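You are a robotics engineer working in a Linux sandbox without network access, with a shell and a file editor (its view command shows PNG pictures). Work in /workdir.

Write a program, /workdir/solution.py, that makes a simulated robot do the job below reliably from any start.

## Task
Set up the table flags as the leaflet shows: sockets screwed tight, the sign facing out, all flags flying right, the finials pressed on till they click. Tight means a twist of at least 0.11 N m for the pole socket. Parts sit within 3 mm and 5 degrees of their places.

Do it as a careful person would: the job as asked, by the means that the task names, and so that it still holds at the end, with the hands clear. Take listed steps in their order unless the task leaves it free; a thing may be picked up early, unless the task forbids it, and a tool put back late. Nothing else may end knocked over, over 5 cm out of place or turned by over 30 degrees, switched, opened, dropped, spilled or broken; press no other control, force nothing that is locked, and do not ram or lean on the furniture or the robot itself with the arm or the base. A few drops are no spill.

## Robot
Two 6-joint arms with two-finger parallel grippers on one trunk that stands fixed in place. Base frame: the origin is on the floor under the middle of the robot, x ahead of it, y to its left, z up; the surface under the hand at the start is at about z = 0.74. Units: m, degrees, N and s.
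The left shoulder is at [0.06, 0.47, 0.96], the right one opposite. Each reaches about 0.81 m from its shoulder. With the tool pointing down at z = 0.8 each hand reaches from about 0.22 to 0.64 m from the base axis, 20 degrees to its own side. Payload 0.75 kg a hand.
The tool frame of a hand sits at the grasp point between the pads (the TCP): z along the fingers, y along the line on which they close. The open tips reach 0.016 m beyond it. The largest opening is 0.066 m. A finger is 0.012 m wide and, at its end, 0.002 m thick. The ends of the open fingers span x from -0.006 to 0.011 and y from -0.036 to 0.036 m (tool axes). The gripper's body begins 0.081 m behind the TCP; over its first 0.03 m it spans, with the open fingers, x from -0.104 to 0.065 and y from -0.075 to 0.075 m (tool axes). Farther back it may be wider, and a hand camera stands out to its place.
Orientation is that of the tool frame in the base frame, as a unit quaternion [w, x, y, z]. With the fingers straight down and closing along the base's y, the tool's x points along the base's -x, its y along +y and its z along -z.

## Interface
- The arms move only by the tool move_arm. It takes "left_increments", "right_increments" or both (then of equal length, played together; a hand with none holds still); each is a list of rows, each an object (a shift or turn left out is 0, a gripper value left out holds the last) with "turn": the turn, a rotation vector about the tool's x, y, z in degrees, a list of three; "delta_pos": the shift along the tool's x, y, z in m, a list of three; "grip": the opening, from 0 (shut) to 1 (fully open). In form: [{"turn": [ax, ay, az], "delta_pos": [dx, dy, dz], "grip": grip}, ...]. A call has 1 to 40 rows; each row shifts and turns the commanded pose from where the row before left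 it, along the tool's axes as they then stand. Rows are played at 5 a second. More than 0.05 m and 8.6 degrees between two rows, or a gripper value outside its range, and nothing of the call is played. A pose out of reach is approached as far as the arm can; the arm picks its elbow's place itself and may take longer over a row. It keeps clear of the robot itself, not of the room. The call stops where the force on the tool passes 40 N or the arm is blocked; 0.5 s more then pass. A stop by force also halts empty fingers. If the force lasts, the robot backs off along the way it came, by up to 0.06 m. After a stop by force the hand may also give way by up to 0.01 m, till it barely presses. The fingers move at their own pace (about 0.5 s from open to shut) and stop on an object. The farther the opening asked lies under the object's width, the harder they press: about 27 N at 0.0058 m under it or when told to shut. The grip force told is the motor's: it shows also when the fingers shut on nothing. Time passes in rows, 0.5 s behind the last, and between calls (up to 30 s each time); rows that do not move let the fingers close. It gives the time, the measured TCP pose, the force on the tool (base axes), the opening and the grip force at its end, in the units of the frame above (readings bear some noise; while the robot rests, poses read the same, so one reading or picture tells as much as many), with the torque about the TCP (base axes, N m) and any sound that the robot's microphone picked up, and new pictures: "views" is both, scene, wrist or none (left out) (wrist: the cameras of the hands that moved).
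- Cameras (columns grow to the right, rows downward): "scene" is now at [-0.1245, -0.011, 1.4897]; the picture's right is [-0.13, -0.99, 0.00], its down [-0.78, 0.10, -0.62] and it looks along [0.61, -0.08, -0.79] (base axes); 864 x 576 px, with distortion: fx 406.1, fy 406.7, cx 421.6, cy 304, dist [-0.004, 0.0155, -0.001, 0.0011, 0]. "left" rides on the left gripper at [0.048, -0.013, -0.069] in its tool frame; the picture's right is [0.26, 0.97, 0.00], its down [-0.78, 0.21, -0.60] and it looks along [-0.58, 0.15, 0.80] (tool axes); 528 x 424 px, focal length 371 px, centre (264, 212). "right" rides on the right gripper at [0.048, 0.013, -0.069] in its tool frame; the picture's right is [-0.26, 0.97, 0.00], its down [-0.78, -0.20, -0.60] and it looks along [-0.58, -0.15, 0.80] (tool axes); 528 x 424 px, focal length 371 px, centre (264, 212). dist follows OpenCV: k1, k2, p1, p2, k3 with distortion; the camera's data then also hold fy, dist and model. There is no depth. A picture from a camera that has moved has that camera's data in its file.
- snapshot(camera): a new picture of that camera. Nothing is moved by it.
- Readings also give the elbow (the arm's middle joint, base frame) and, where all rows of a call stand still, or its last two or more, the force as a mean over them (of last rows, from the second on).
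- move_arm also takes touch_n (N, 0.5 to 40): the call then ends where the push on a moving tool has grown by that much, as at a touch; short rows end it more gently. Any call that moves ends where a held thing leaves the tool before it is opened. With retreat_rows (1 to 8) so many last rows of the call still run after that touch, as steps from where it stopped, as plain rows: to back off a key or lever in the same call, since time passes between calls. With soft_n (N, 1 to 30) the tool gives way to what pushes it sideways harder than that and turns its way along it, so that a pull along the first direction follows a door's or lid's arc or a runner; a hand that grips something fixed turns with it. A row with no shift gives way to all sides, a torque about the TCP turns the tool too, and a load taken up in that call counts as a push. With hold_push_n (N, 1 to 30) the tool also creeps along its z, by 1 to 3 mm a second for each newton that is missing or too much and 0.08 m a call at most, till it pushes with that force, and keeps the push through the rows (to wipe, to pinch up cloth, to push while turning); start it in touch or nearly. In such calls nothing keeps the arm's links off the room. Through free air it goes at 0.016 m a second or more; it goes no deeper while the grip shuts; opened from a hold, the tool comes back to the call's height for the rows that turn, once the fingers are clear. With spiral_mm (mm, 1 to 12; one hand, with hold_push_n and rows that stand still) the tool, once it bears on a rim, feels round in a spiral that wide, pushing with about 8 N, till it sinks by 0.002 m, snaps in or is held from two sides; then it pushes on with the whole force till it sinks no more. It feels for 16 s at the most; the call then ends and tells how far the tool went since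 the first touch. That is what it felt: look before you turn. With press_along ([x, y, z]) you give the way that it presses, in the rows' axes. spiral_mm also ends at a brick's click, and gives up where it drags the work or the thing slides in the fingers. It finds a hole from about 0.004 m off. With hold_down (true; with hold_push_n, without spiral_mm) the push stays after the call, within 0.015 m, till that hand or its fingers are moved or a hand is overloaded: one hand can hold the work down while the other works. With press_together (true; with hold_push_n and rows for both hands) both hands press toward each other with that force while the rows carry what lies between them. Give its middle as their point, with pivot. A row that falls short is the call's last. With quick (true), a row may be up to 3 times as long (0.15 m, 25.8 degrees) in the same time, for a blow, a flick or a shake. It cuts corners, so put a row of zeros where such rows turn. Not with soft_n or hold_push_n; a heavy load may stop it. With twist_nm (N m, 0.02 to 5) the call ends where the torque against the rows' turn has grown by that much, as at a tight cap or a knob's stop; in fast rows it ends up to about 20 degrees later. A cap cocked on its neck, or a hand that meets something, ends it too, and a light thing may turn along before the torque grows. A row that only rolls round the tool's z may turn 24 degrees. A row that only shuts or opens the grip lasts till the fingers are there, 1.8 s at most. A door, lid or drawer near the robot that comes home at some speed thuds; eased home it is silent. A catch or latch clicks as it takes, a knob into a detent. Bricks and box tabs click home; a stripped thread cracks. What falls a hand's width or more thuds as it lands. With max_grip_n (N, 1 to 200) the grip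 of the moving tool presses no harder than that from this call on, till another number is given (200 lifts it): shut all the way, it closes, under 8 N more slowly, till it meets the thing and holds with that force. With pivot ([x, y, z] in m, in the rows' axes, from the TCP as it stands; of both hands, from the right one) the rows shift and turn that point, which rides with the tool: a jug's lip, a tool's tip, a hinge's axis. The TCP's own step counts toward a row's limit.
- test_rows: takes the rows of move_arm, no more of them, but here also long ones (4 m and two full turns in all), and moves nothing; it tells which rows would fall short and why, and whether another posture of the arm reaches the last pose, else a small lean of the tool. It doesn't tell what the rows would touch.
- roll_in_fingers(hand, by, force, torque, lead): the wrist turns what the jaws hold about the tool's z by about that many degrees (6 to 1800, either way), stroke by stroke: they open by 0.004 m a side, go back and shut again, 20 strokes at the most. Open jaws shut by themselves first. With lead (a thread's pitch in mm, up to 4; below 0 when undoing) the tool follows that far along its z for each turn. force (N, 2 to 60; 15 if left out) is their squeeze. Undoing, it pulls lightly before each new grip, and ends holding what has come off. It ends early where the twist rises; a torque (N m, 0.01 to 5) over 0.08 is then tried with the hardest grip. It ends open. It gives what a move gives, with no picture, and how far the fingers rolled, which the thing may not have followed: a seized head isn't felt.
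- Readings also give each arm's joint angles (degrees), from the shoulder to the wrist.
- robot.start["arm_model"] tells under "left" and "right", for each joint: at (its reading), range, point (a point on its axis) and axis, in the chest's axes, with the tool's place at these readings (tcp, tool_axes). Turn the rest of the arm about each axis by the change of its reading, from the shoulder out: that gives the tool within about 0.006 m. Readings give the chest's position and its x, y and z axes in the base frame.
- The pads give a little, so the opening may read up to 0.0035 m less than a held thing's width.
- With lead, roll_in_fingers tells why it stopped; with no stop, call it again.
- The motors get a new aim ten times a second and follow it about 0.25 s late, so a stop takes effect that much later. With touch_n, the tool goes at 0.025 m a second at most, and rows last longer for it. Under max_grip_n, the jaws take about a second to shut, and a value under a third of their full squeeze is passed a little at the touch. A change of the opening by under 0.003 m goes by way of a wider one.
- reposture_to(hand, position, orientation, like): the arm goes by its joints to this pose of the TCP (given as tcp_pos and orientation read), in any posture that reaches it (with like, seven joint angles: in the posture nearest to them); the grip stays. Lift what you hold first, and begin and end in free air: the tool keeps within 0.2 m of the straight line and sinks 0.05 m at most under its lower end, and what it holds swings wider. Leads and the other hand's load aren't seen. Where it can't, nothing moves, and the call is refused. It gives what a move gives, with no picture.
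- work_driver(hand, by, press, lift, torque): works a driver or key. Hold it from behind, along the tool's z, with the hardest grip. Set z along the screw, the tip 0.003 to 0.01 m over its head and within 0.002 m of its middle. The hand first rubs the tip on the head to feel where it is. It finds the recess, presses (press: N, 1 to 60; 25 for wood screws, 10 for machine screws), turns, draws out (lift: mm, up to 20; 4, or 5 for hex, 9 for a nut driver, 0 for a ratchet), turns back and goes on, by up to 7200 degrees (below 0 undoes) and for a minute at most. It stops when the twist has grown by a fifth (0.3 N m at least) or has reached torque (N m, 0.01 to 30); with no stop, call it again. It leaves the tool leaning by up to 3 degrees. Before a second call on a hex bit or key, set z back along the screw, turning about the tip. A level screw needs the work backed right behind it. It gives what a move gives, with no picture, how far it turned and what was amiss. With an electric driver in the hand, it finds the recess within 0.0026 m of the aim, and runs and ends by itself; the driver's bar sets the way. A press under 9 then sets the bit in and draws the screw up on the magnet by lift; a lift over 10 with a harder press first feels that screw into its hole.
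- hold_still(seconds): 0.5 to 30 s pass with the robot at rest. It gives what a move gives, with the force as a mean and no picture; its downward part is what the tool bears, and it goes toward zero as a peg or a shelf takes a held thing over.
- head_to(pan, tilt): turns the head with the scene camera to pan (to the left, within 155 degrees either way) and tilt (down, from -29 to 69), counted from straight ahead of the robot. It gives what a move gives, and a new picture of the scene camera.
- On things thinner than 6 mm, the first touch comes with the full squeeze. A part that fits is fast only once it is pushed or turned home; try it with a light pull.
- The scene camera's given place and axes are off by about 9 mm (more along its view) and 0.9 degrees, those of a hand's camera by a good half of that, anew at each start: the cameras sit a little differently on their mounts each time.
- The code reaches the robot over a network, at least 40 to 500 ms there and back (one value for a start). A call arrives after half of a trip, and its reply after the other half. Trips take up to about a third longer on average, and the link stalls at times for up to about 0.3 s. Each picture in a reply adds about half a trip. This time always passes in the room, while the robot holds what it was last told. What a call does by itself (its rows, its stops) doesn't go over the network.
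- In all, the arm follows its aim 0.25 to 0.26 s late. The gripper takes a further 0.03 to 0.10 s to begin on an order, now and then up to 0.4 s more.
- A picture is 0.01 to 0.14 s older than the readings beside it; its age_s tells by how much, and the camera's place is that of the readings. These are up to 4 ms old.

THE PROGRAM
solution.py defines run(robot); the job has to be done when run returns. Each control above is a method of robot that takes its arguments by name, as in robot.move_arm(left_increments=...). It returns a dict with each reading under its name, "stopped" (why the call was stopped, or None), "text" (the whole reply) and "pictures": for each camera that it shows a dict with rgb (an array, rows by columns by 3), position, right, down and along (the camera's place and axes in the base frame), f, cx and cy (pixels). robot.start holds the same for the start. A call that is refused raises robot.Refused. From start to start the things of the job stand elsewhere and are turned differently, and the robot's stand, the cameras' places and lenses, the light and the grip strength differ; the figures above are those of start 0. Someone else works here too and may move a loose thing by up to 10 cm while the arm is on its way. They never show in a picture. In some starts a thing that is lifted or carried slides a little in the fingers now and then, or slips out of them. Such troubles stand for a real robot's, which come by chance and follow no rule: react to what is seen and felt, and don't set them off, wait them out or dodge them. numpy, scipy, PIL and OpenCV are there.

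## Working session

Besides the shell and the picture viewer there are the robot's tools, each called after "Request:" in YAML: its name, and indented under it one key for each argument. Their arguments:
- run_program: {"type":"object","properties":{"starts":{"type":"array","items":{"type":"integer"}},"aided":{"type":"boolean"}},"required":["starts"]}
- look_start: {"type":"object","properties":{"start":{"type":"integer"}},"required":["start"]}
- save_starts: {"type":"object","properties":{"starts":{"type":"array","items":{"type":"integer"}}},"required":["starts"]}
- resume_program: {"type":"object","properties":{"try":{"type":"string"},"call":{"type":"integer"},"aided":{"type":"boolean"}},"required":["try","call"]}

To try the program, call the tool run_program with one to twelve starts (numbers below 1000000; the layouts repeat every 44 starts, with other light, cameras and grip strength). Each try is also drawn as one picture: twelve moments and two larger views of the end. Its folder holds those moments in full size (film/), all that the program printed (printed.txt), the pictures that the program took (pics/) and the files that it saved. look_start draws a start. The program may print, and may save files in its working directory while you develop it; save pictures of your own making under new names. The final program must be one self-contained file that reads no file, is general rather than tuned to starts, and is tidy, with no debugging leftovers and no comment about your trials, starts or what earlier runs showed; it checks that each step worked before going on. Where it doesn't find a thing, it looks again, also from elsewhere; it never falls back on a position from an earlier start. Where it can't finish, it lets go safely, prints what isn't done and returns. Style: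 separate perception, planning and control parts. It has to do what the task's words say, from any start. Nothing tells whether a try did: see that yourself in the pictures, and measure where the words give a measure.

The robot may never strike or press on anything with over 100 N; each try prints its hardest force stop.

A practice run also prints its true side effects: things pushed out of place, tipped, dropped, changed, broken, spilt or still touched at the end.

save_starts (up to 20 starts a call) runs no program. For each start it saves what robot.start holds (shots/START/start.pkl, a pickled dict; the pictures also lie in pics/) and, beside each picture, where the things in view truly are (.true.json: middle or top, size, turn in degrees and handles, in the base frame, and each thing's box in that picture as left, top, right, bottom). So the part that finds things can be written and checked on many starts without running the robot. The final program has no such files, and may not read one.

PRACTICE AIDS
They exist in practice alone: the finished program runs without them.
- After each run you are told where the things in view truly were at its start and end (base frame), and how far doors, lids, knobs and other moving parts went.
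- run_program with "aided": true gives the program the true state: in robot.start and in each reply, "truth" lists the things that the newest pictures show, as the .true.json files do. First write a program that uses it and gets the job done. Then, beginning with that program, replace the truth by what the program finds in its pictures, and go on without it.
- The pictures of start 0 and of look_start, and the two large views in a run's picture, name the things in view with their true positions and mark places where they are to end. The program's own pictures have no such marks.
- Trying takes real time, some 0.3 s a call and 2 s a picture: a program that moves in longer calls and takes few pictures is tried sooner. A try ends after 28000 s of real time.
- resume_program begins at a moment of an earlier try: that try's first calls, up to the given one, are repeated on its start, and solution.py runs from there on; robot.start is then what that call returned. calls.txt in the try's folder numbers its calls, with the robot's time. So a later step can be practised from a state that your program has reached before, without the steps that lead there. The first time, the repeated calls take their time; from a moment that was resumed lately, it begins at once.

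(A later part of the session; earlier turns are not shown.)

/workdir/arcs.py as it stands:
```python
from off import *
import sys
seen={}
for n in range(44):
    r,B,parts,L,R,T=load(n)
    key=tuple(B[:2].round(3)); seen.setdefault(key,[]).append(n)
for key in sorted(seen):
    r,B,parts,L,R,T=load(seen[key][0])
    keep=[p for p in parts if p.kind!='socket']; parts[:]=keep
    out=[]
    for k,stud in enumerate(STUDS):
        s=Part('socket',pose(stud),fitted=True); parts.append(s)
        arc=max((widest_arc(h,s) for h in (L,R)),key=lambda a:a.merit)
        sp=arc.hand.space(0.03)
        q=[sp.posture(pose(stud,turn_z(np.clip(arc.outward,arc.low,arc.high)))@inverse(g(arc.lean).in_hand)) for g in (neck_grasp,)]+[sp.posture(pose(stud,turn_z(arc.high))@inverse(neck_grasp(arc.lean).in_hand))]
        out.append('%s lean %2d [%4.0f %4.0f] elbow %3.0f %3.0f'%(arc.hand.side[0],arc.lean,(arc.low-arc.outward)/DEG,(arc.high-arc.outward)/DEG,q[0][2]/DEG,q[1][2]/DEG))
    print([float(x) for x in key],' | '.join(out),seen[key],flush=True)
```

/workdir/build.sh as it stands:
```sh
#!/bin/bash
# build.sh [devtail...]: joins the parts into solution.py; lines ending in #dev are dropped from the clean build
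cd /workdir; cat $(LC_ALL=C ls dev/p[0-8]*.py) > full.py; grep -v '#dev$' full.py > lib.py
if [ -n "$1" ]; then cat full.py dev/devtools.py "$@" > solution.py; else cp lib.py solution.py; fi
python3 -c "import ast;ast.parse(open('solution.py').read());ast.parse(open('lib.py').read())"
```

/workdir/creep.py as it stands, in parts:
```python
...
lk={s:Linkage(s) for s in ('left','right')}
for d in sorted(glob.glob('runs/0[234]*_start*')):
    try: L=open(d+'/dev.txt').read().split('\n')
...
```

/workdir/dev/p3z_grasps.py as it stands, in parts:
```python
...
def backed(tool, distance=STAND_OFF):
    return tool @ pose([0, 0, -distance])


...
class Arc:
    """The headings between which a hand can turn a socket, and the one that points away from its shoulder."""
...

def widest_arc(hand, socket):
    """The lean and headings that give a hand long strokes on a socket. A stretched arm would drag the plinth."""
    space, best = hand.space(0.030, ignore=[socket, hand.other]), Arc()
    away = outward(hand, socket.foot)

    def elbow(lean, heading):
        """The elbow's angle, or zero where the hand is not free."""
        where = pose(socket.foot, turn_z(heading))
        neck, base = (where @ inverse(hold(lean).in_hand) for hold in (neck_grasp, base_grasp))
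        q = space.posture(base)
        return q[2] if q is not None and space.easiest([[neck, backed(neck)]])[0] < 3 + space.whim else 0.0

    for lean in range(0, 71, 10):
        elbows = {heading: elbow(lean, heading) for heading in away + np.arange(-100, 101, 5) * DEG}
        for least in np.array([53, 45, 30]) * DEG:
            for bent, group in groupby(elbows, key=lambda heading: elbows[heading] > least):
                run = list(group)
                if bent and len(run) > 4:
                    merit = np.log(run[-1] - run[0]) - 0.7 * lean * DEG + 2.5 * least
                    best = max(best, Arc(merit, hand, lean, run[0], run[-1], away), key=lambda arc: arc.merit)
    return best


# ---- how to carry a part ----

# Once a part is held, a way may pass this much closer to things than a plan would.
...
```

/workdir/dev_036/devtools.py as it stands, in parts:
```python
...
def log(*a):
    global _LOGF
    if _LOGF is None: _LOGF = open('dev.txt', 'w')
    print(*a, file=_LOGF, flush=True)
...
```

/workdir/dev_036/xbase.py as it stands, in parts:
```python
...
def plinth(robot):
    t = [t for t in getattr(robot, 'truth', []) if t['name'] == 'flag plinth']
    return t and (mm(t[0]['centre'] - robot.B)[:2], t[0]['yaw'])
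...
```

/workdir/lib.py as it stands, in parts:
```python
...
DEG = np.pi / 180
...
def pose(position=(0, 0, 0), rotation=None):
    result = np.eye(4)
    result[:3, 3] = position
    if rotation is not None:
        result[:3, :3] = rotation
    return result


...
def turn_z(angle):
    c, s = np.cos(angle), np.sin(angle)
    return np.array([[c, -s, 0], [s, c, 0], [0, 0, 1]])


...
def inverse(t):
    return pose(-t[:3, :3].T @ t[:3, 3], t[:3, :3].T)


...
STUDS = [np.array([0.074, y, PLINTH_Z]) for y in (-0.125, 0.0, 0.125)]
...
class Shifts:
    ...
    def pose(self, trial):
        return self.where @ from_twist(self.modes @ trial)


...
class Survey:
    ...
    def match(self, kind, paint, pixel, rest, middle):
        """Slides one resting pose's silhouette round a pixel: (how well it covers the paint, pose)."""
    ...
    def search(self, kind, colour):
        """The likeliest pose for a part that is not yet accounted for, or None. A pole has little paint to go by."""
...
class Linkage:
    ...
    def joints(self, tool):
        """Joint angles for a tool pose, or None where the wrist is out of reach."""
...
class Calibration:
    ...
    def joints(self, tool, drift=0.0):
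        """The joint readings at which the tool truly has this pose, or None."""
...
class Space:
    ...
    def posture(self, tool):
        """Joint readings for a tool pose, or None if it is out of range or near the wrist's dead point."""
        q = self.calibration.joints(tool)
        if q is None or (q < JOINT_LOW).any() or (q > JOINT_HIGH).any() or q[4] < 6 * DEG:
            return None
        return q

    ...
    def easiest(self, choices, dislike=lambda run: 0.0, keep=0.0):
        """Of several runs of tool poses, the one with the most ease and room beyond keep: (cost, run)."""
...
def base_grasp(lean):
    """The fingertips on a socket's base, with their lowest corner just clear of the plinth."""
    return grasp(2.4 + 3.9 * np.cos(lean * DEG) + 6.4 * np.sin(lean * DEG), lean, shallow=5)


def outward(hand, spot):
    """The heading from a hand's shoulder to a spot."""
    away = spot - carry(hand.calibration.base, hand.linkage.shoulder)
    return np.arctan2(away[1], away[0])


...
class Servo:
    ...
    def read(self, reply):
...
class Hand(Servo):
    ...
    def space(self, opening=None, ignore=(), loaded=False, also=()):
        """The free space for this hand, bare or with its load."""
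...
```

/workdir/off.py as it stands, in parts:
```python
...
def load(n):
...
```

```bash
cd /workdir; sed -i "s#runs/0\[234\]\*_start\*#runs/'+(sys.argv[1] if len(sys.argv)>1 else '0[234]*')+'_start*#" creep.py; python3 creep.py 045; grep -c dragged runs/045_*/dev.txt | tr '\n' ' '; echo; grep -B14 -A14 "SETBACK" runs/045_start14/dev.txt | cut -c1-190
```

```text
elbow 54 045_start43 stud 0 r lean 0 moved 4.1 radial -4.0  err max 2.0 min -1.1
elbow 64 045_start5 stud 0 r lean 0 moved 4.1 radial -4.1  err max 1.9 min -0.5
45 53 end 1 mean 2.0 max 2.0
53 60 mid 1 mean 1.0 max 1.0
53 60 end 1 mean 4.1 max 4.1
60 70 mid 2 mean 1.1 max 2.2
60 70 end 11 mean 0.7 max 4.1
70 80 mid 7 mean 0.4 max 1.0
70 80 end 6 mean 1.2 max 1.4
80 100 mid 2 mean 0.5 max 1.0
80 100 end 5 mean 0.8 max 1.4
runs/045_start1/dev.txt:1 runs/045_start10/dev.txt:0 runs/045_start12/dev.txt:0 runs/045_start14/dev.txt:9 runs/045_start15/dev.txt:0 runs/045_start19/dev.txt:0 runs/045_start2/dev.txt:0 runs/045_start21/dev.txt:0 runs/045_start43/dev.txt:1 runs/045_start5/dev.txt:1 runs/045_start8/dev.txt:0 runs/045_start904/dev.txt:0 
   [call 412 t=None] taken
stroke [ 30.4 -25. ] total 938.9 0.1 False 18.1 [ 1.1  2.2 -0.5] 0.15 ('[ 73   2 792] 81 0', (array([59.,  2.]), -90.0))
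dragged
l look 51 c415 sup 0.77/473 inn [-0.4  0.6  0.1] 0.8
   [call 423 t=None] taken
stroke [ 30.4 -25.1] total 994.4 0.1 False 18.3 [ 1.3  2.9 -1.7] 0.07 ('[ 73   2 792] 34 0', (array([59.,  2.]), -90.0))
dragged
l look 52 c426 sup 0.80/464 inn [-0.5  1.   0.1] 0.9
   [call 432 t=None] taken
stroke [ 22.6 -23.1] total 1040.0 0.1 False 18.2 [ 1.6  2.3 -0.4] -0.01 ('[ 73   2 792] -11 0', (array([59.,  2.]), -90.0))
l look 53 c436 sup 0.79/467 inn [-0.1  0.3 -0.2] 0.1
l look 54 c438 sup 0.62/532 inn [-0.3 -0.  -0.3] 0.0
   [call 443 t=None] taken
stroke [ 15.8 -15.9] total 1071.7 0.15 False 27.2 [ 1.3  1.8 -0.3] 0.17 ('[ 73   2 792] -35 0', (array([59.,  2.]), -90.0))
SETBACK the left arm cannot follow a straight way
STEP screwing the middle socket tight 448 720.6
  shove 0.90 [[-0.1, 0.7, -0.0], [0.2, 0.7, -0.0], [0.5, 0.7, -0.0]]
arc left [-30.  30.] 50
l look 55 c452 sup 0.85/422 inn [-0.2 -0.1 -0.1] 0.1
l look 56 c454 sup 0.82/461 inn [-0.6  0.3  1. ] 0.3
l look 57 c458 sup 0.79/472 inn [ 0.1 -0.   0.1] 0.1
l look 58 c460 sup 0.59/550 inn [-0.3  0.2 -0.3] 0.1
   [call 464 t=745.1] stopped in row 7 (left hand): the torque grew by the amount asked; the commanded pose is now the measured one
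   [call 465 t=None] taken
stroke [16.   5.9] total 1081.8 0.15 True 26.8 [-0.2 -0.6 -0.1] -0.23 ('[ 73   2 792] -38 0', (array([59.,  2.]), -90.0))
   [call 473 t=756.2] stopped in row 11 (left hand): the torque grew by the amount asked; the commanded pose is now the measured one
   [call 474 t=None] taken
stroke [16. -1.] total 1098.9 0.15 True 27.1 [1.5 0.1 0.6] -0.13 ('[ 73   2 792] -43 0', (array([59.,  2.]), -90.0))
   [call 479 t=764.7] stopped in row 10 (left hand): the torque grew by the amount asked; the commanded pose is now the measured one
```

```bash
cd /workdir && awk '/^STEP/{p=0} /^STEP screwing the middle/{p=1} p' runs/045_start14/dev.txt | grep -v taken | cut -c1-170 | head -70; awk '/^STEP/{p=0} /^STEP screwing the middle/{p=1} p' runs/044_start27/dev.txt | grep -E "^(stroke|arc)" | cut -c1-170 | head -30
```

```text
STEP screwing the middle socket tight 277 460.2
arc left [-25.  30.] 50
l look 42 c282 sup 0.85/402 inn [-0.3  0.4  1. ] 0.4
l look 43 c284 sup 0.84/437 inn [-0.8  0.2  0.7] 0.2
stroke [ 30.  -25.3] total 55.3 0.1 False 18.2 [ 0.6  1.  -0.1] 0.09 ('[ 74   0 795] -96 0', (array([60.,  0.]), -90.0))
stroke [ 30.1 -25.1] total 110.6 0.1 False 18.2 [ 0.2  2.5 -2.4] 0.03 ('[ 73   0 795] -145 0', (array([59.,  0.]), -90.0))
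dragged
l look 44 c301 sup 0.84/443 inn [-0.4  0.  -0.4] 0.8
stroke [ 30.  -25.1] total 165.7 0.1 False 18.0 [ 0.8  2.2 -0.7] 0.08 ('[ 73   0 795] 159 0', (array([59.,  0.]), -90.0))
dragged
l look 45 c311 sup 0.84/450 inn [-0.8  0.8 -0.3] 0.9
stroke [ 29.9 -25.1] total 220.6 0.1 False 17.9 [ 0.9  3.1 -1.2] 0.1 ('[ 73   0 794] 100 0', (array([59.,  0.]), -90.0))
dragged
l look 46 c318 sup 0.84/439 inn [-1.7  1.5 -0.1] 1.0
stroke [ 30.3 -25.1] total 276.0 0.1 False 18.4 [ 1.   2.8 -1.4] 0.07 ('[ 73   0 794] 40 0', (array([59.,  0.]), -90.0))
dragged
l look 47 c326 sup 0.83/441 inn [-0.6  0.9 -0.2] 0.8
stroke [ 29.9 -24.9] total 330.9 0.1 False 18.3 [ 1.1  2.3 -1.5] 0.12 ('[ 73   0 794] -19 0', (array([59.,  0.]), -90.0))
dragged
l look 48 c334 sup 0.83/436 inn [-0.2  0.6 -0.1] 0.4
stroke [ 30.1 -25.4] total 386.4 0.1 False 18.2 [ 1.3  1.9 -0.2] 0.07 ('[ 73   0 794] -79 0', (array([59.,  0.]), -90.0))
stroke [ 29.9 -25. ] total 441.3 0.1 False 18.4 [ 1.2  2.2 -0.9] 0.12 ('[ 73   1 794] -137 0', (array([59.,  1.]), -90.0))
stroke [ 30.1 -25.6] total 497.1 0.1 False 18.3 [ 1.   1.9 -0. ] 0.06 ('[ 73   1 794] 165 0', (array([59.,  1.]), -90.0))
stroke [ 30.3 -25.4] total 552.8 0.1 False 18.4 [ 1.1  2.2 -0.6] 0.08 ('[ 73   1 794] 110 0', (array([59.,  1.]), -90.0))
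stroke [ 30.3 -25.5] total 608.6 0.1 False 18.3 [ 1.1  2.5 -1.2] 0.1 ('[ 73   1 793] 58 0', (array([59.,  1.]), -90.0))
dragged
l look 49 c374 sup 0.84/460 inn [-0.6  0.7  0.3] 0.9
stroke [ 30.1 -24.8] total 663.5 0.1 False 18.0 [ 1.1  1.9 -0.2] 0.1 ('[ 73   1 793] 6 0', (array([59.,  1.]), -90.0))
dragged
l look 50 c383 sup 0.83/461 inn [-0.6  0.8  0.1] 0.8
stroke [ 29.8 -25.2] total 718.5 0.1 False 18.1 [ 1.1  2.4 -0.9] 0.11 ('[ 73   1 793] -51 0', (array([59.,  1.]), -90.0))
stroke [ 29.9 -25.1] total 773.5 0.1 False 18.0 [ 1.3  2.1 -0.7] 0.07 ('[ 73   1 793] -110 0', (array([59.,  1.]), -90.0))
stroke [ 29.8 -25.2] total 828.5 0.1 False 18.2 [ 1.4  1.9 -0.7] 0.03 ('[ 73   1 793] -168 0', (array([59.,  1.]), -90.0))
stroke [ 29.8 -25. ] total 883.4 0.1 False 18.0 [ 1.   1.9 -1.2] 0.09 ('[ 73   2 793] 136 0', (array([59.,  2.]), -90.0))
stroke [ 30.4 -25. ] total 938.9 0.1 False 18.1 [ 1.1  2.2 -0.5] 0.15 ('[ 73   2 792] 81 0', (array([59.,  2.]), -90.0))
dragged
l look 51 c415 sup 0.77/473 inn [-0.4  0.6  0.1] 0.8
stroke [ 30.4 -25.1] total 994.4 0.1 False 18.3 [ 1.3  2.9 -1.7] 0.07 ('[ 73   2 792] 34 0', (array([59.,  2.]), -90.0))
dragged
l look 52 c426 sup 0.80/464 inn [-0.5  1.   0.1] 0.9
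stroke [ 22.6 -23.1] total 1040.0 0.1 False 18.2 [ 1.6  2.3 -0.4] -0.01 ('[ 73   2 792] -11 0', (array([59.,  2.]), -90.0))
l look 53 c436 sup 0.79/467 inn [-0.1  0.3 -0.2] 0.1
l look 54 c438 sup 0.62/532 inn [-0.3 -0.  -0.3] 0.0
stroke [ 15.8 -15.9] total 1071.7 0.15 False 27.2 [ 1.3  1.8 -0.3] 0.17 ('[ 73   2 792] -35 0', (array([59.,  2.]), -90.0))
SETBACK the left arm cannot follow a straight way
STEP screwing the middle socket tight 448 720.6
  shove 0.90 [[-0.1, 0.7, -0.0], [0.2, 0.7, -0.0], [0.5, 0.7, -0.0]]
arc left [-30.  30.] 50
l look 55 c452 sup 0.85/422 inn [-0.2 -0.1 -0.1] 0.1
l look 56 c454 sup 0.82/461 inn [-0.6  0.3  1. ] 0.3
l look 57 c458 sup 0.79/472 inn [ 0.1 -0.   0.1] 0.1
l look 58 c460 sup 0.59/550 inn [-0.3  0.2 -0.3] 0.1
   [call 464 t=745.1] stopped in row 7 (left hand): the torque grew by the amount asked; the commanded pose is now the measured one
stroke [16.   5.9] total 1081.8 0.15 True 26.8 [-0.2 -0.6 -0.1] -0.23 ('[ 73   2 792] -38 0', (array([59.,  2.]), -90.0))
   [call 473 t=756.2] stopped in row 11 (left hand): the torque grew by the amount asked; the commanded pose is now the measured one
stroke [16. -1.] total 1098.9 0.15 True 27.1 [1.5 0.1 0.6] -0.13 ('[ 73   2 792] -43 0', (array([59.,  2.]), -90.0))
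   [call 479 t=764.7] stopped in row 10 (left hand): the torque grew by the amount asked; the commanded pose is now the measured one
stroke [16.   1.4] total 1113.5 0.15 True 27.0 [ 0.7 -0.3  1. ] -0.25 ('[ 73   2 792] -42 0', (array([59.,  2.]), -90.0))
   [call 485 t=772.9] stopped in row 9 (left hand): the torque grew by the amount asked; the commanded pose is now the measured one
stroke [15.9  1.2] total 1128.1 0.15 True 27.2 [ 0.5 -0.6  1.1] -0.18 ('[ 73   2 792] -42 0', (array([59.,  2.]), -90.0))
l look 59 c490 sup 0.82/554 inn [ 0.7 -0.4 -0. ] 0.5
arc right [-40.  40.] 40
stroke [ 40.  -39.7] total 79.6 0.1 False 17.8 [-0.8 -0.8  0.4] 0.1 ('[ 73  -1 795] 78 0', (array([59., -1.]), -91.0))
stroke [ 40.  -39.7] total 159.4 0.1 False 18.2 [-1.  -0.4 -0.5] 0.13 ('[ 73  -1 795] -4 0', (array([59., -1.]), -91.0))
stroke [ 40.  -40.2] total 239.5 0.1 False 18.3 [-0.7 -0.6 -0.1] 0.11 ('[ 73  -1 794] -82 0', (array([59., -1.]), -91.0))
stroke [ 40.4 -40.3] total 320.2 0.1 False 17.9 [-0.9 -0.6 -0.5] 0.09 ('[ 73  -2 794] -163 0', (array([59., -1.]), -91.0))
stroke [ 39.9 -39.8] total 399.9 0.1 False 18.2 [-0.8 -0.3 -0.1] 0.18 ('[ 73  -2 794] 116 0', (array([59., -1.]), -91.0))
stroke [ 39.8 -40.1] total 479.8 0.1 False 18.3 [-0.8 -0.1 -0.3] 0.12 ('[ 72  -2 794] 36 0', (array([58., -1.]), -91.0))
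stroke [ 40.3 -40.1] total 560.2 0.1 False 17.9 [-1.2 -0.3 -0.5] 0.12 ('[ 72  -2 794] -43 0', (array([58., -2.]), -91.0))
stroke [ 39.9 -39.8] total 639.9 0.1 False 17.9 [-1.2 -0.3 -0.4] 0.17 ('[ 72  -2 793] -124 0', (array([58., -2.]), -91.0))
stroke [ 40.5 -40. ] total 720.5 0.1 False 18.0 [-0.7 -0.4 -4. ] 0.1 ('[ 72  -2 793] 156 0', (array([58., -2.]), -91.0))
stroke [ 40. -40.] total 800.4 0.1 False 18.0 [-1.1 -0.3  0.2] 0.14 ('[ 72  -2 793] 78 0', (array([58., -2.]), -91.0))
stroke [ 40.1 -39.9] total 880.4 0.1 False 18.1 [-0.9 -0.3 -0.7] 0.1 ('[ 72  -2 793] -4 0', (array([58., -2.]), -91.0))
stroke [ 40.1 -40. ] total 960.6 0.1 False 18.1 [-1.3 -0.2 -1.5] 0.11 ('[ 72  -2 792] -82 0', (array([58., -2.]), -91.0))
stroke [ 39.7 -39.8] total 1040.1 0.1 False 17.7 [-1.5 -0.  -0.1] 0.17 ('[ 72  -2 792] -161 0', (array([58., -2.]), -91.0))
stroke [ 15.9 -16. ] total 1072.0 0.15 False 26.2 [-0.4 -0.   0.8] 0.22 ('[ 72  -2 792] 171 0', (array([58., -2.]), -91.0))
stroke [16.1  8.6] total 1079.5 0.15 True 26.5 [-0.   0.1 -0.5] -0.08 ('[ 72  -2 792] 162 0', (array([58., -2.]), -91.0))
stroke [15.7  8.6] total 1086.6 0.15 True 26.4 [-0.2  0.  -0.7] -0.23 ('[ 72  -2 792] 160 0', (array([58., -2.]), -91.0))
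stroke [16.2  5.2] total 1097.6 0.15 True 26.7 [-0.5 -0.3 -1.8] -0.17 ('[ 72  -2 792] 156 0', (array([58., -2.]), -91.0))
stroke [16.1  4.2] total 1109.6 0.15 True 26.9 [ 0.1  0.2 -0.3] -0.19 ('[ 72  -2 792] 156 0', (array([58., -2.]), -91.0))
stroke [16.1  4.5] total 1121.1 0.15 True 27.0 [0.4 0.6 1. ] -0.17 ('[ 72  -2 792] 156 0', (array([58., -2.]), -91.0))
```

```bash
cd /workdir && python3 - <<'EOF'
from off import *
for n,k,side in ((14,1,'left'),(14,1,'right'),(8,1,'right'),(8,2,'left'),(43,2,'left'),(5,2,'right'),(6,1,'right'),(6,2,'left')):
    r,B,parts,L,R,T=load(n); h=L if side=='left' else R; stud=STUDS[k]; sp=h.space(0.03); a=outward(h,stud)
    for lean in (30,40,50):
        o=[]
        for d in (0,16,30,45):
            q=h.calibration.joints(pose(stud,turn_z(a+d*DEG))@inverse(base_grasp(lean).in_hand))
            o.append('--/--' if q is None else '%2.0f/%2.0f'%(q[2]/DEG,q[4]/DEG))
        print(n,k,side,lean,o)
EOF
grep -h "^arc" runs/045_*/dev.txt | awk '{print $NF}' | sort | uniq -c; grep -H "^arc.* 50$" runs/0[34]*/dev.txt
```

```text
14 1 left 30 ['41/45', '38/49', '26/59', '--/--']
14 1 left 40 ['59/24', '56/30', '47/42', '26/61']
14 1 left 50 ['69/ 6', '66/18', '58/34', '40/53']
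14 1 right 30 ['41/45', '38/49', '26/59', '--/--']
14 1 right 40 ['59/24', '56/30', '47/42', '26/61']
14 1 right 50 ['69/ 6', '66/18', '58/34', '40/53']
8 1 right 30 ['37/47', '32/52', '--/--', '--/--']
8 1 right 40 ['56/26', '52/32', '43/44', '--/--']
8 1 right 50 ['67/ 7', '64/19', '55/34', '35/54']
8 2 left 30 ['47/42', '44/46', '36/54', '--/--']
8 2 left 40 ['63/22', '60/28', '52/40', '35/57']
8 2 left 50 ['73/ 4', '70/18', '62/33', '46/51']
43 2 left 30 ['52/40', '49/43', '42/52', '23/67']
43 2 left 40 ['66/21', '63/27', '56/38', '42/54']
43 2 left 50 ['76/ 3', '73/17', '65/32', '50/50']
5 2 right 30 ['52/40', '49/43', '42/52', '23/67']
5 2 right 40 ['66/21', '63/27', '56/38', '42/54']
5 2 right 50 ['76/ 3', '73/17', '65/32', '50/50']
6 1 right 30 ['60/36', '58/39', '52/47', '40/59']
6 1 right 40 ['72/17', '70/24', '64/35', '52/51']
6 1 right 50 ['81/ 0', '78/16', '71/31', '59/48']
6 2 left 30 ['67/32', '65/36', '60/43', '50/55']
6 2 left 40 ['78/14', '76/21', '70/33', '59/48']
6 2 left 50 ['86/ 3', '84/16', '77/30', '65/46']
     11 0
      4 10
      6 20
      4 30
     10 40
      2 50
runs/031_start86/dev.txt:arc right [-40.  40.] 50
runs/031_start86/dev.txt:arc right [-40.  40.] 50
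runs/031_start86/dev.txt:arc right [-40.  40.] 50
runs/031_start86/dev.txt:arc right [-40.  40.] 50
runs/031_start86/dev.txt:arc right [-40.  40.] 50
runs/045_start14/dev.txt:arc left [-25.  30.] 50
runs/045_start14/dev.txt:arc left [-30.  30.] 50
```

```bash
cd /workdir && python3 - <<'EOF'
p='dev/p3z_grasps.py'; s=open(p).read()
old=s[s.index('def widest_arc'):s.index('# ---- how to carry a part')]
new='''def widest_arc(hand, socket):
    """The lean and headings that give a hand long strokes on a socket. A stretched arm would drag the plinth."""
    space, best = hand.space(0.030, ignore=[socket, hand.other]), Arc()
    away = outward(hand, socket.foot)

    def bend(lean, heading):
        """How far elbow and wrist are from being straight, or zero where the hand is not free."""
        where = pose(socket.foot, turn_z(heading))
        neck, base = (where @ inverse(hold(lean).in_hand) for hold in (neck_grasp, base_grasp))
        q = space.posture(base)
        free = q is not None and space.easiest([[neck, backed(neck)]])[0] < 3 + space.whim
        return min(q[2], 3.5 * q[4]) if free else 0.0

    for lean in range(0, 71, 10):
        bends = {heading: bend(lean, heading) for heading in away + np.arange(-100, 101, 5) * DEG}
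        for least in np.array([53, 45, 30]) * DEG:
            for enough, group in groupby(bends, key=lambda heading: bends[heading] > least):
                run = list(group)
                if enough and len(run) > 4:
                    merit = np.log(run[-1] - run[0]) - 0.7 * lean * DEG + 2.5 * least
                    best = max(best, Arc(merit, hand, lean, run[0], run[-1], away), key=lambda arc: arc.merit)
    return best


'''
open(p,'w').write(s.replace(old,new))
EOF
./build.sh; time OMP_NUM_THREADS=1 timeout 570 python3 arcs.py | cut -c1-135
```

```text
[0.338, 0.0] r lean  0 [-100  100] elbow  81  82 | l lean 20 [ -65   65] elbow  73  55 | l lean  0 [-100  100] elbow  81  82 [10]
[0.388, -0.15] r lean  0 [-100  100] elbow  95  96 | r lean  0 [-100  100] elbow  73  75 | r lean 30 [ -65   65] elbow  80  54 [21]
[0.388, -0.1] r lean  0 [-100  100] elbow  88  89 | r lean  0 [-100  100] elbow  60  62 | l lean 20 [ -40   55] elbow  68  54 [9, 25, 3
[0.388, -0.05] r lean  0 [-100  100] elbow  79  80 | r lean 20 [ -70   70] elbow  75  55 | l lean 10 [ -90   90] elbow  68  53 [15]
[0.388, 0.0] r lean  0 [-100  100] elbow  67  69 | l lean 30 [ -55   55] elbow  74  52 | l lean  0 [-100  100] elbow  67  69 [7, 18]
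[0.388, 0.05] r lean 10 [ -90   90] elbow  68  53 | l lean 20 [ -70   70] elbow  75  55 | l lean  0 [-100   95] elbow  79  80 [2, 23]
[0.438, -0.15] r lean  0 [-100  100] elbow  81  82 | r lean  0 [-100  100] elbow  57  58 | r lean 30 [ -40   40] elbow  67  55 [0, 11, 
[0.438, -0.1] r lean  0 [-100  100] elbow  73  75 | r lean 20 [ -70   70] elbow  74  53 | l lean 20 [ -35   35] elbow  52  44 [19, 31, 
[0.438, -0.05] r lean  0 [-100  100] elbow  63  65 | r lean 30 [ -55   55] elbow  74  53 | l lean 20 [ -45   55] elbow  68  53 [12, 22,
[0.438, 0.0] r lean 10 [ -80   80] elbow  66  53 | l lean 40 [ -45   45] elbow  72  52 | l lean 10 [ -80   80] elbow  66  53 [1, 4, 20,
[0.438, 0.05] r lean 30 [ -65   65] elbow  80  53 | l lean 30 [ -55   55] elbow  74  53 | l lean  0 [-100   90] elbow  63  64 [3, 26, 3
[0.488, -0.15] r lean  0 [-100  100] elbow  64  65 | r lean 20 [ -60   60] elbow  70  53 | r lean 40 [ -30   30] elbow  65  55 [5]
[0.488, -0.1] r lean  0 [-100  100] elbow  54  56 | r lean 30 [ -50   50] elbow  72  54 | l lean 40 [ -10   30] elbow  65  55 [43]
[0.488, -0.05] r lean 20 [ -70   70] elbow  75  54 | r lean 40 [ -40   40] elbow  71  55 | l lean 30 [ -10   40] elbow  66  53 [6, 24]
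[0.488, 0.0] r lean 30 [ -60   60] elbow  77  53 | l lean 40 [ -30   30] elbow  57  46 | l lean 20 [ -45   45] elbow  64  54 [14, 27, 2
[0.538, -0.05] r lean 30 [ -50   50] elbow  71  53 | r lean 40 [ -25   25] elbow  54  46 | l lean 40 [ -15   25] elbow  61  54 [8, 42]
real	0m25.809s
user	0m25.104s
sys	0m0.136s
```

```bash
cd /workdir && cat > tight.py <<'EOF'
import glob,re,sys
for d in sorted(glob.glob(f'runs/{sys.argv[1]}_start*')):
    cur=None; out=[]; S={}
    for l in open(d+'/dev.txt'):
        m=re.match(r'STEP screwing the (\w+) socket',l)
        if m: cur=m[1]
        elif l.startswith('stroke'):
            m=re.search(r"stroke \[\s*(-?[\d.]+)\s+(-?[\d.]+)\s*\] total ([\d.]+) ([\d.]+) (\w+).*\] (-?[\d.]+) \('\[.*?\] (-?\d+) \d+'",l)
            if m: S.setdefault(cur,[]).append((float(m[1])-float(m[2]),float(m[4]),m[5]=='True',float(m[6]),int(m[7])))
    for k,s in S.items():
        o=[]
        for a,b in zip(s,s[1:]):
            if b[1]>0.12: o.append('%d/%d%s'%((a[4]-b[4]+180)%360-180,b[0],'*' if b[2] else ''))
        out.append(' '.join(o))
    print(d[9:],' | '.join(out))
EOF
python3 tight.py 045
```

```text
start1 28/31 32/31 1/1* 0/0* 0/0* 0/31* | 24/31 20/31 0/17* 0/31 0/17* 0/17* | 31/29* 6/22* 0/21* -1/1* 1/2*
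start10 29/31 12/32 0/8* -1/7* 1/7* | 32/32 17/31* 4/4* 0/1* 0/0* 0/1* | 29/31 3/2* 4/3* 1/5* 0/4* 0/5*
start12 32/32 18/18* 5/7* 1/7* 0/7* 0/8* | 29/32 12/21* 0/21* 0/20* | 27/32 31/30* 0/1* 0/31 0/1*
start14 32/32 14/31 8/8* 0/4* 0/4* 0/4* | 24/31 3/10* 5/17* -1/14* 0/14* | 32/31 10/9* 6/11* 0/11* 0/11* 0/10*
start15 30/31 18/16* 6/20* 3/2* 2/4* 0/1* | 32/31 11/32 0/1* 0/32 0/1* 0/1* | 31/31 12/30* 0/1* 0/1* 0/30
start19 27/31 12/32 0/11* 0/9* 0/8* | 32/31 12/31* 0/1* 0/31 0/2* | 32/32 13/31 0/32 0/1* 0/31 0/0* 0/32 0/2*
start2 27/32 22/24* 0/19* 0/19* | 32/31 8/31 0/5* -1/2* 0/3* 0/3* 0/3* | 33/31 20/31 1/7* 0/7* -1/7*
start21 33/31* 6/5* 5/32 0/0* 0/0* 0/0* | 32/31 11/10* 9/17* 0/18* 0/19* | 33/32 12/13* 0/6* 0/6* 0/6* 0/8*
start43 34/31 10/32 0/5* 0/5* 0/6* | 22/31 0/14* 0/14* 0/14* 0/15* | 31/31 23/32 25/23* -1/20* 1/21*
start5 27/31 4/3* 6/6* 0/4* 0/5* 0/4* | 32/32 18/32 0/1* 0/0* 0/32 0/0* | 31/32 13/32 0/31 0/0* 0/1* 0/0*
start8 21/32 18/31 0/18* 0/32 0/14* 0/13* | 32/32 12/32 4/3* 0/0* 0/1* 0/32 | 32/32 23/24* 0/17* 0/18*
start904 32/32 15/31 0/0* 0/1* 0/0* 0/0* 0/0* | 32/32 15/22* 0/31 0/24* 0/22* | 33/32 22/31 0/6* 0/6* 0/6* 0/7* 0/5*
```

```bash
cd /workdir && ./build.sh && awk 'length>120' solution.py | wc -l && python3 -m pyflakes solution.py 2>&1 | head; cp solution.py solution_046.txt; rm -rf dev_046; cp -r dev dev_046; python3 -c "
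import numpy as np
r=np.random.default_rng(46); lay=r.permutation(44)
for k in range(0,44,12):
    print([int(l+44*r.integers(30,20000)) for l in lay[k:k+12]], lay[k:k+12].tolist())
"
```

```text
0
python3.13: No module named pyflakes
[539038, 575362, 609475, 792172, 718916, 547822, 852593, 872632, 742825, 438251, 462095, 634478] [38, 18, 31, 40, 0, 22, 5, 24, 17, 11, 7, 42]
[141407, 39199, 559625, 229270, 616142, 153366, 682195, 480391, 342409, 395124, 120633, 170733] [35, 39, 33, 30, 10, 26, 19, 43, 1, 4, 29, 13]
[215841, 408730, 166616, 117218, 401226, 397813, 309464, 842020, 678794, 450224, 280168, 396217] [21, 14, 32, 2, 34, 9, 12, 36, 6, 16, 20, 41]
[445904, 426651, 777737, 218752, 858905, 507959, 248263, 140275] [8, 27, 37, 28, 25, 23, 15, 3]
```

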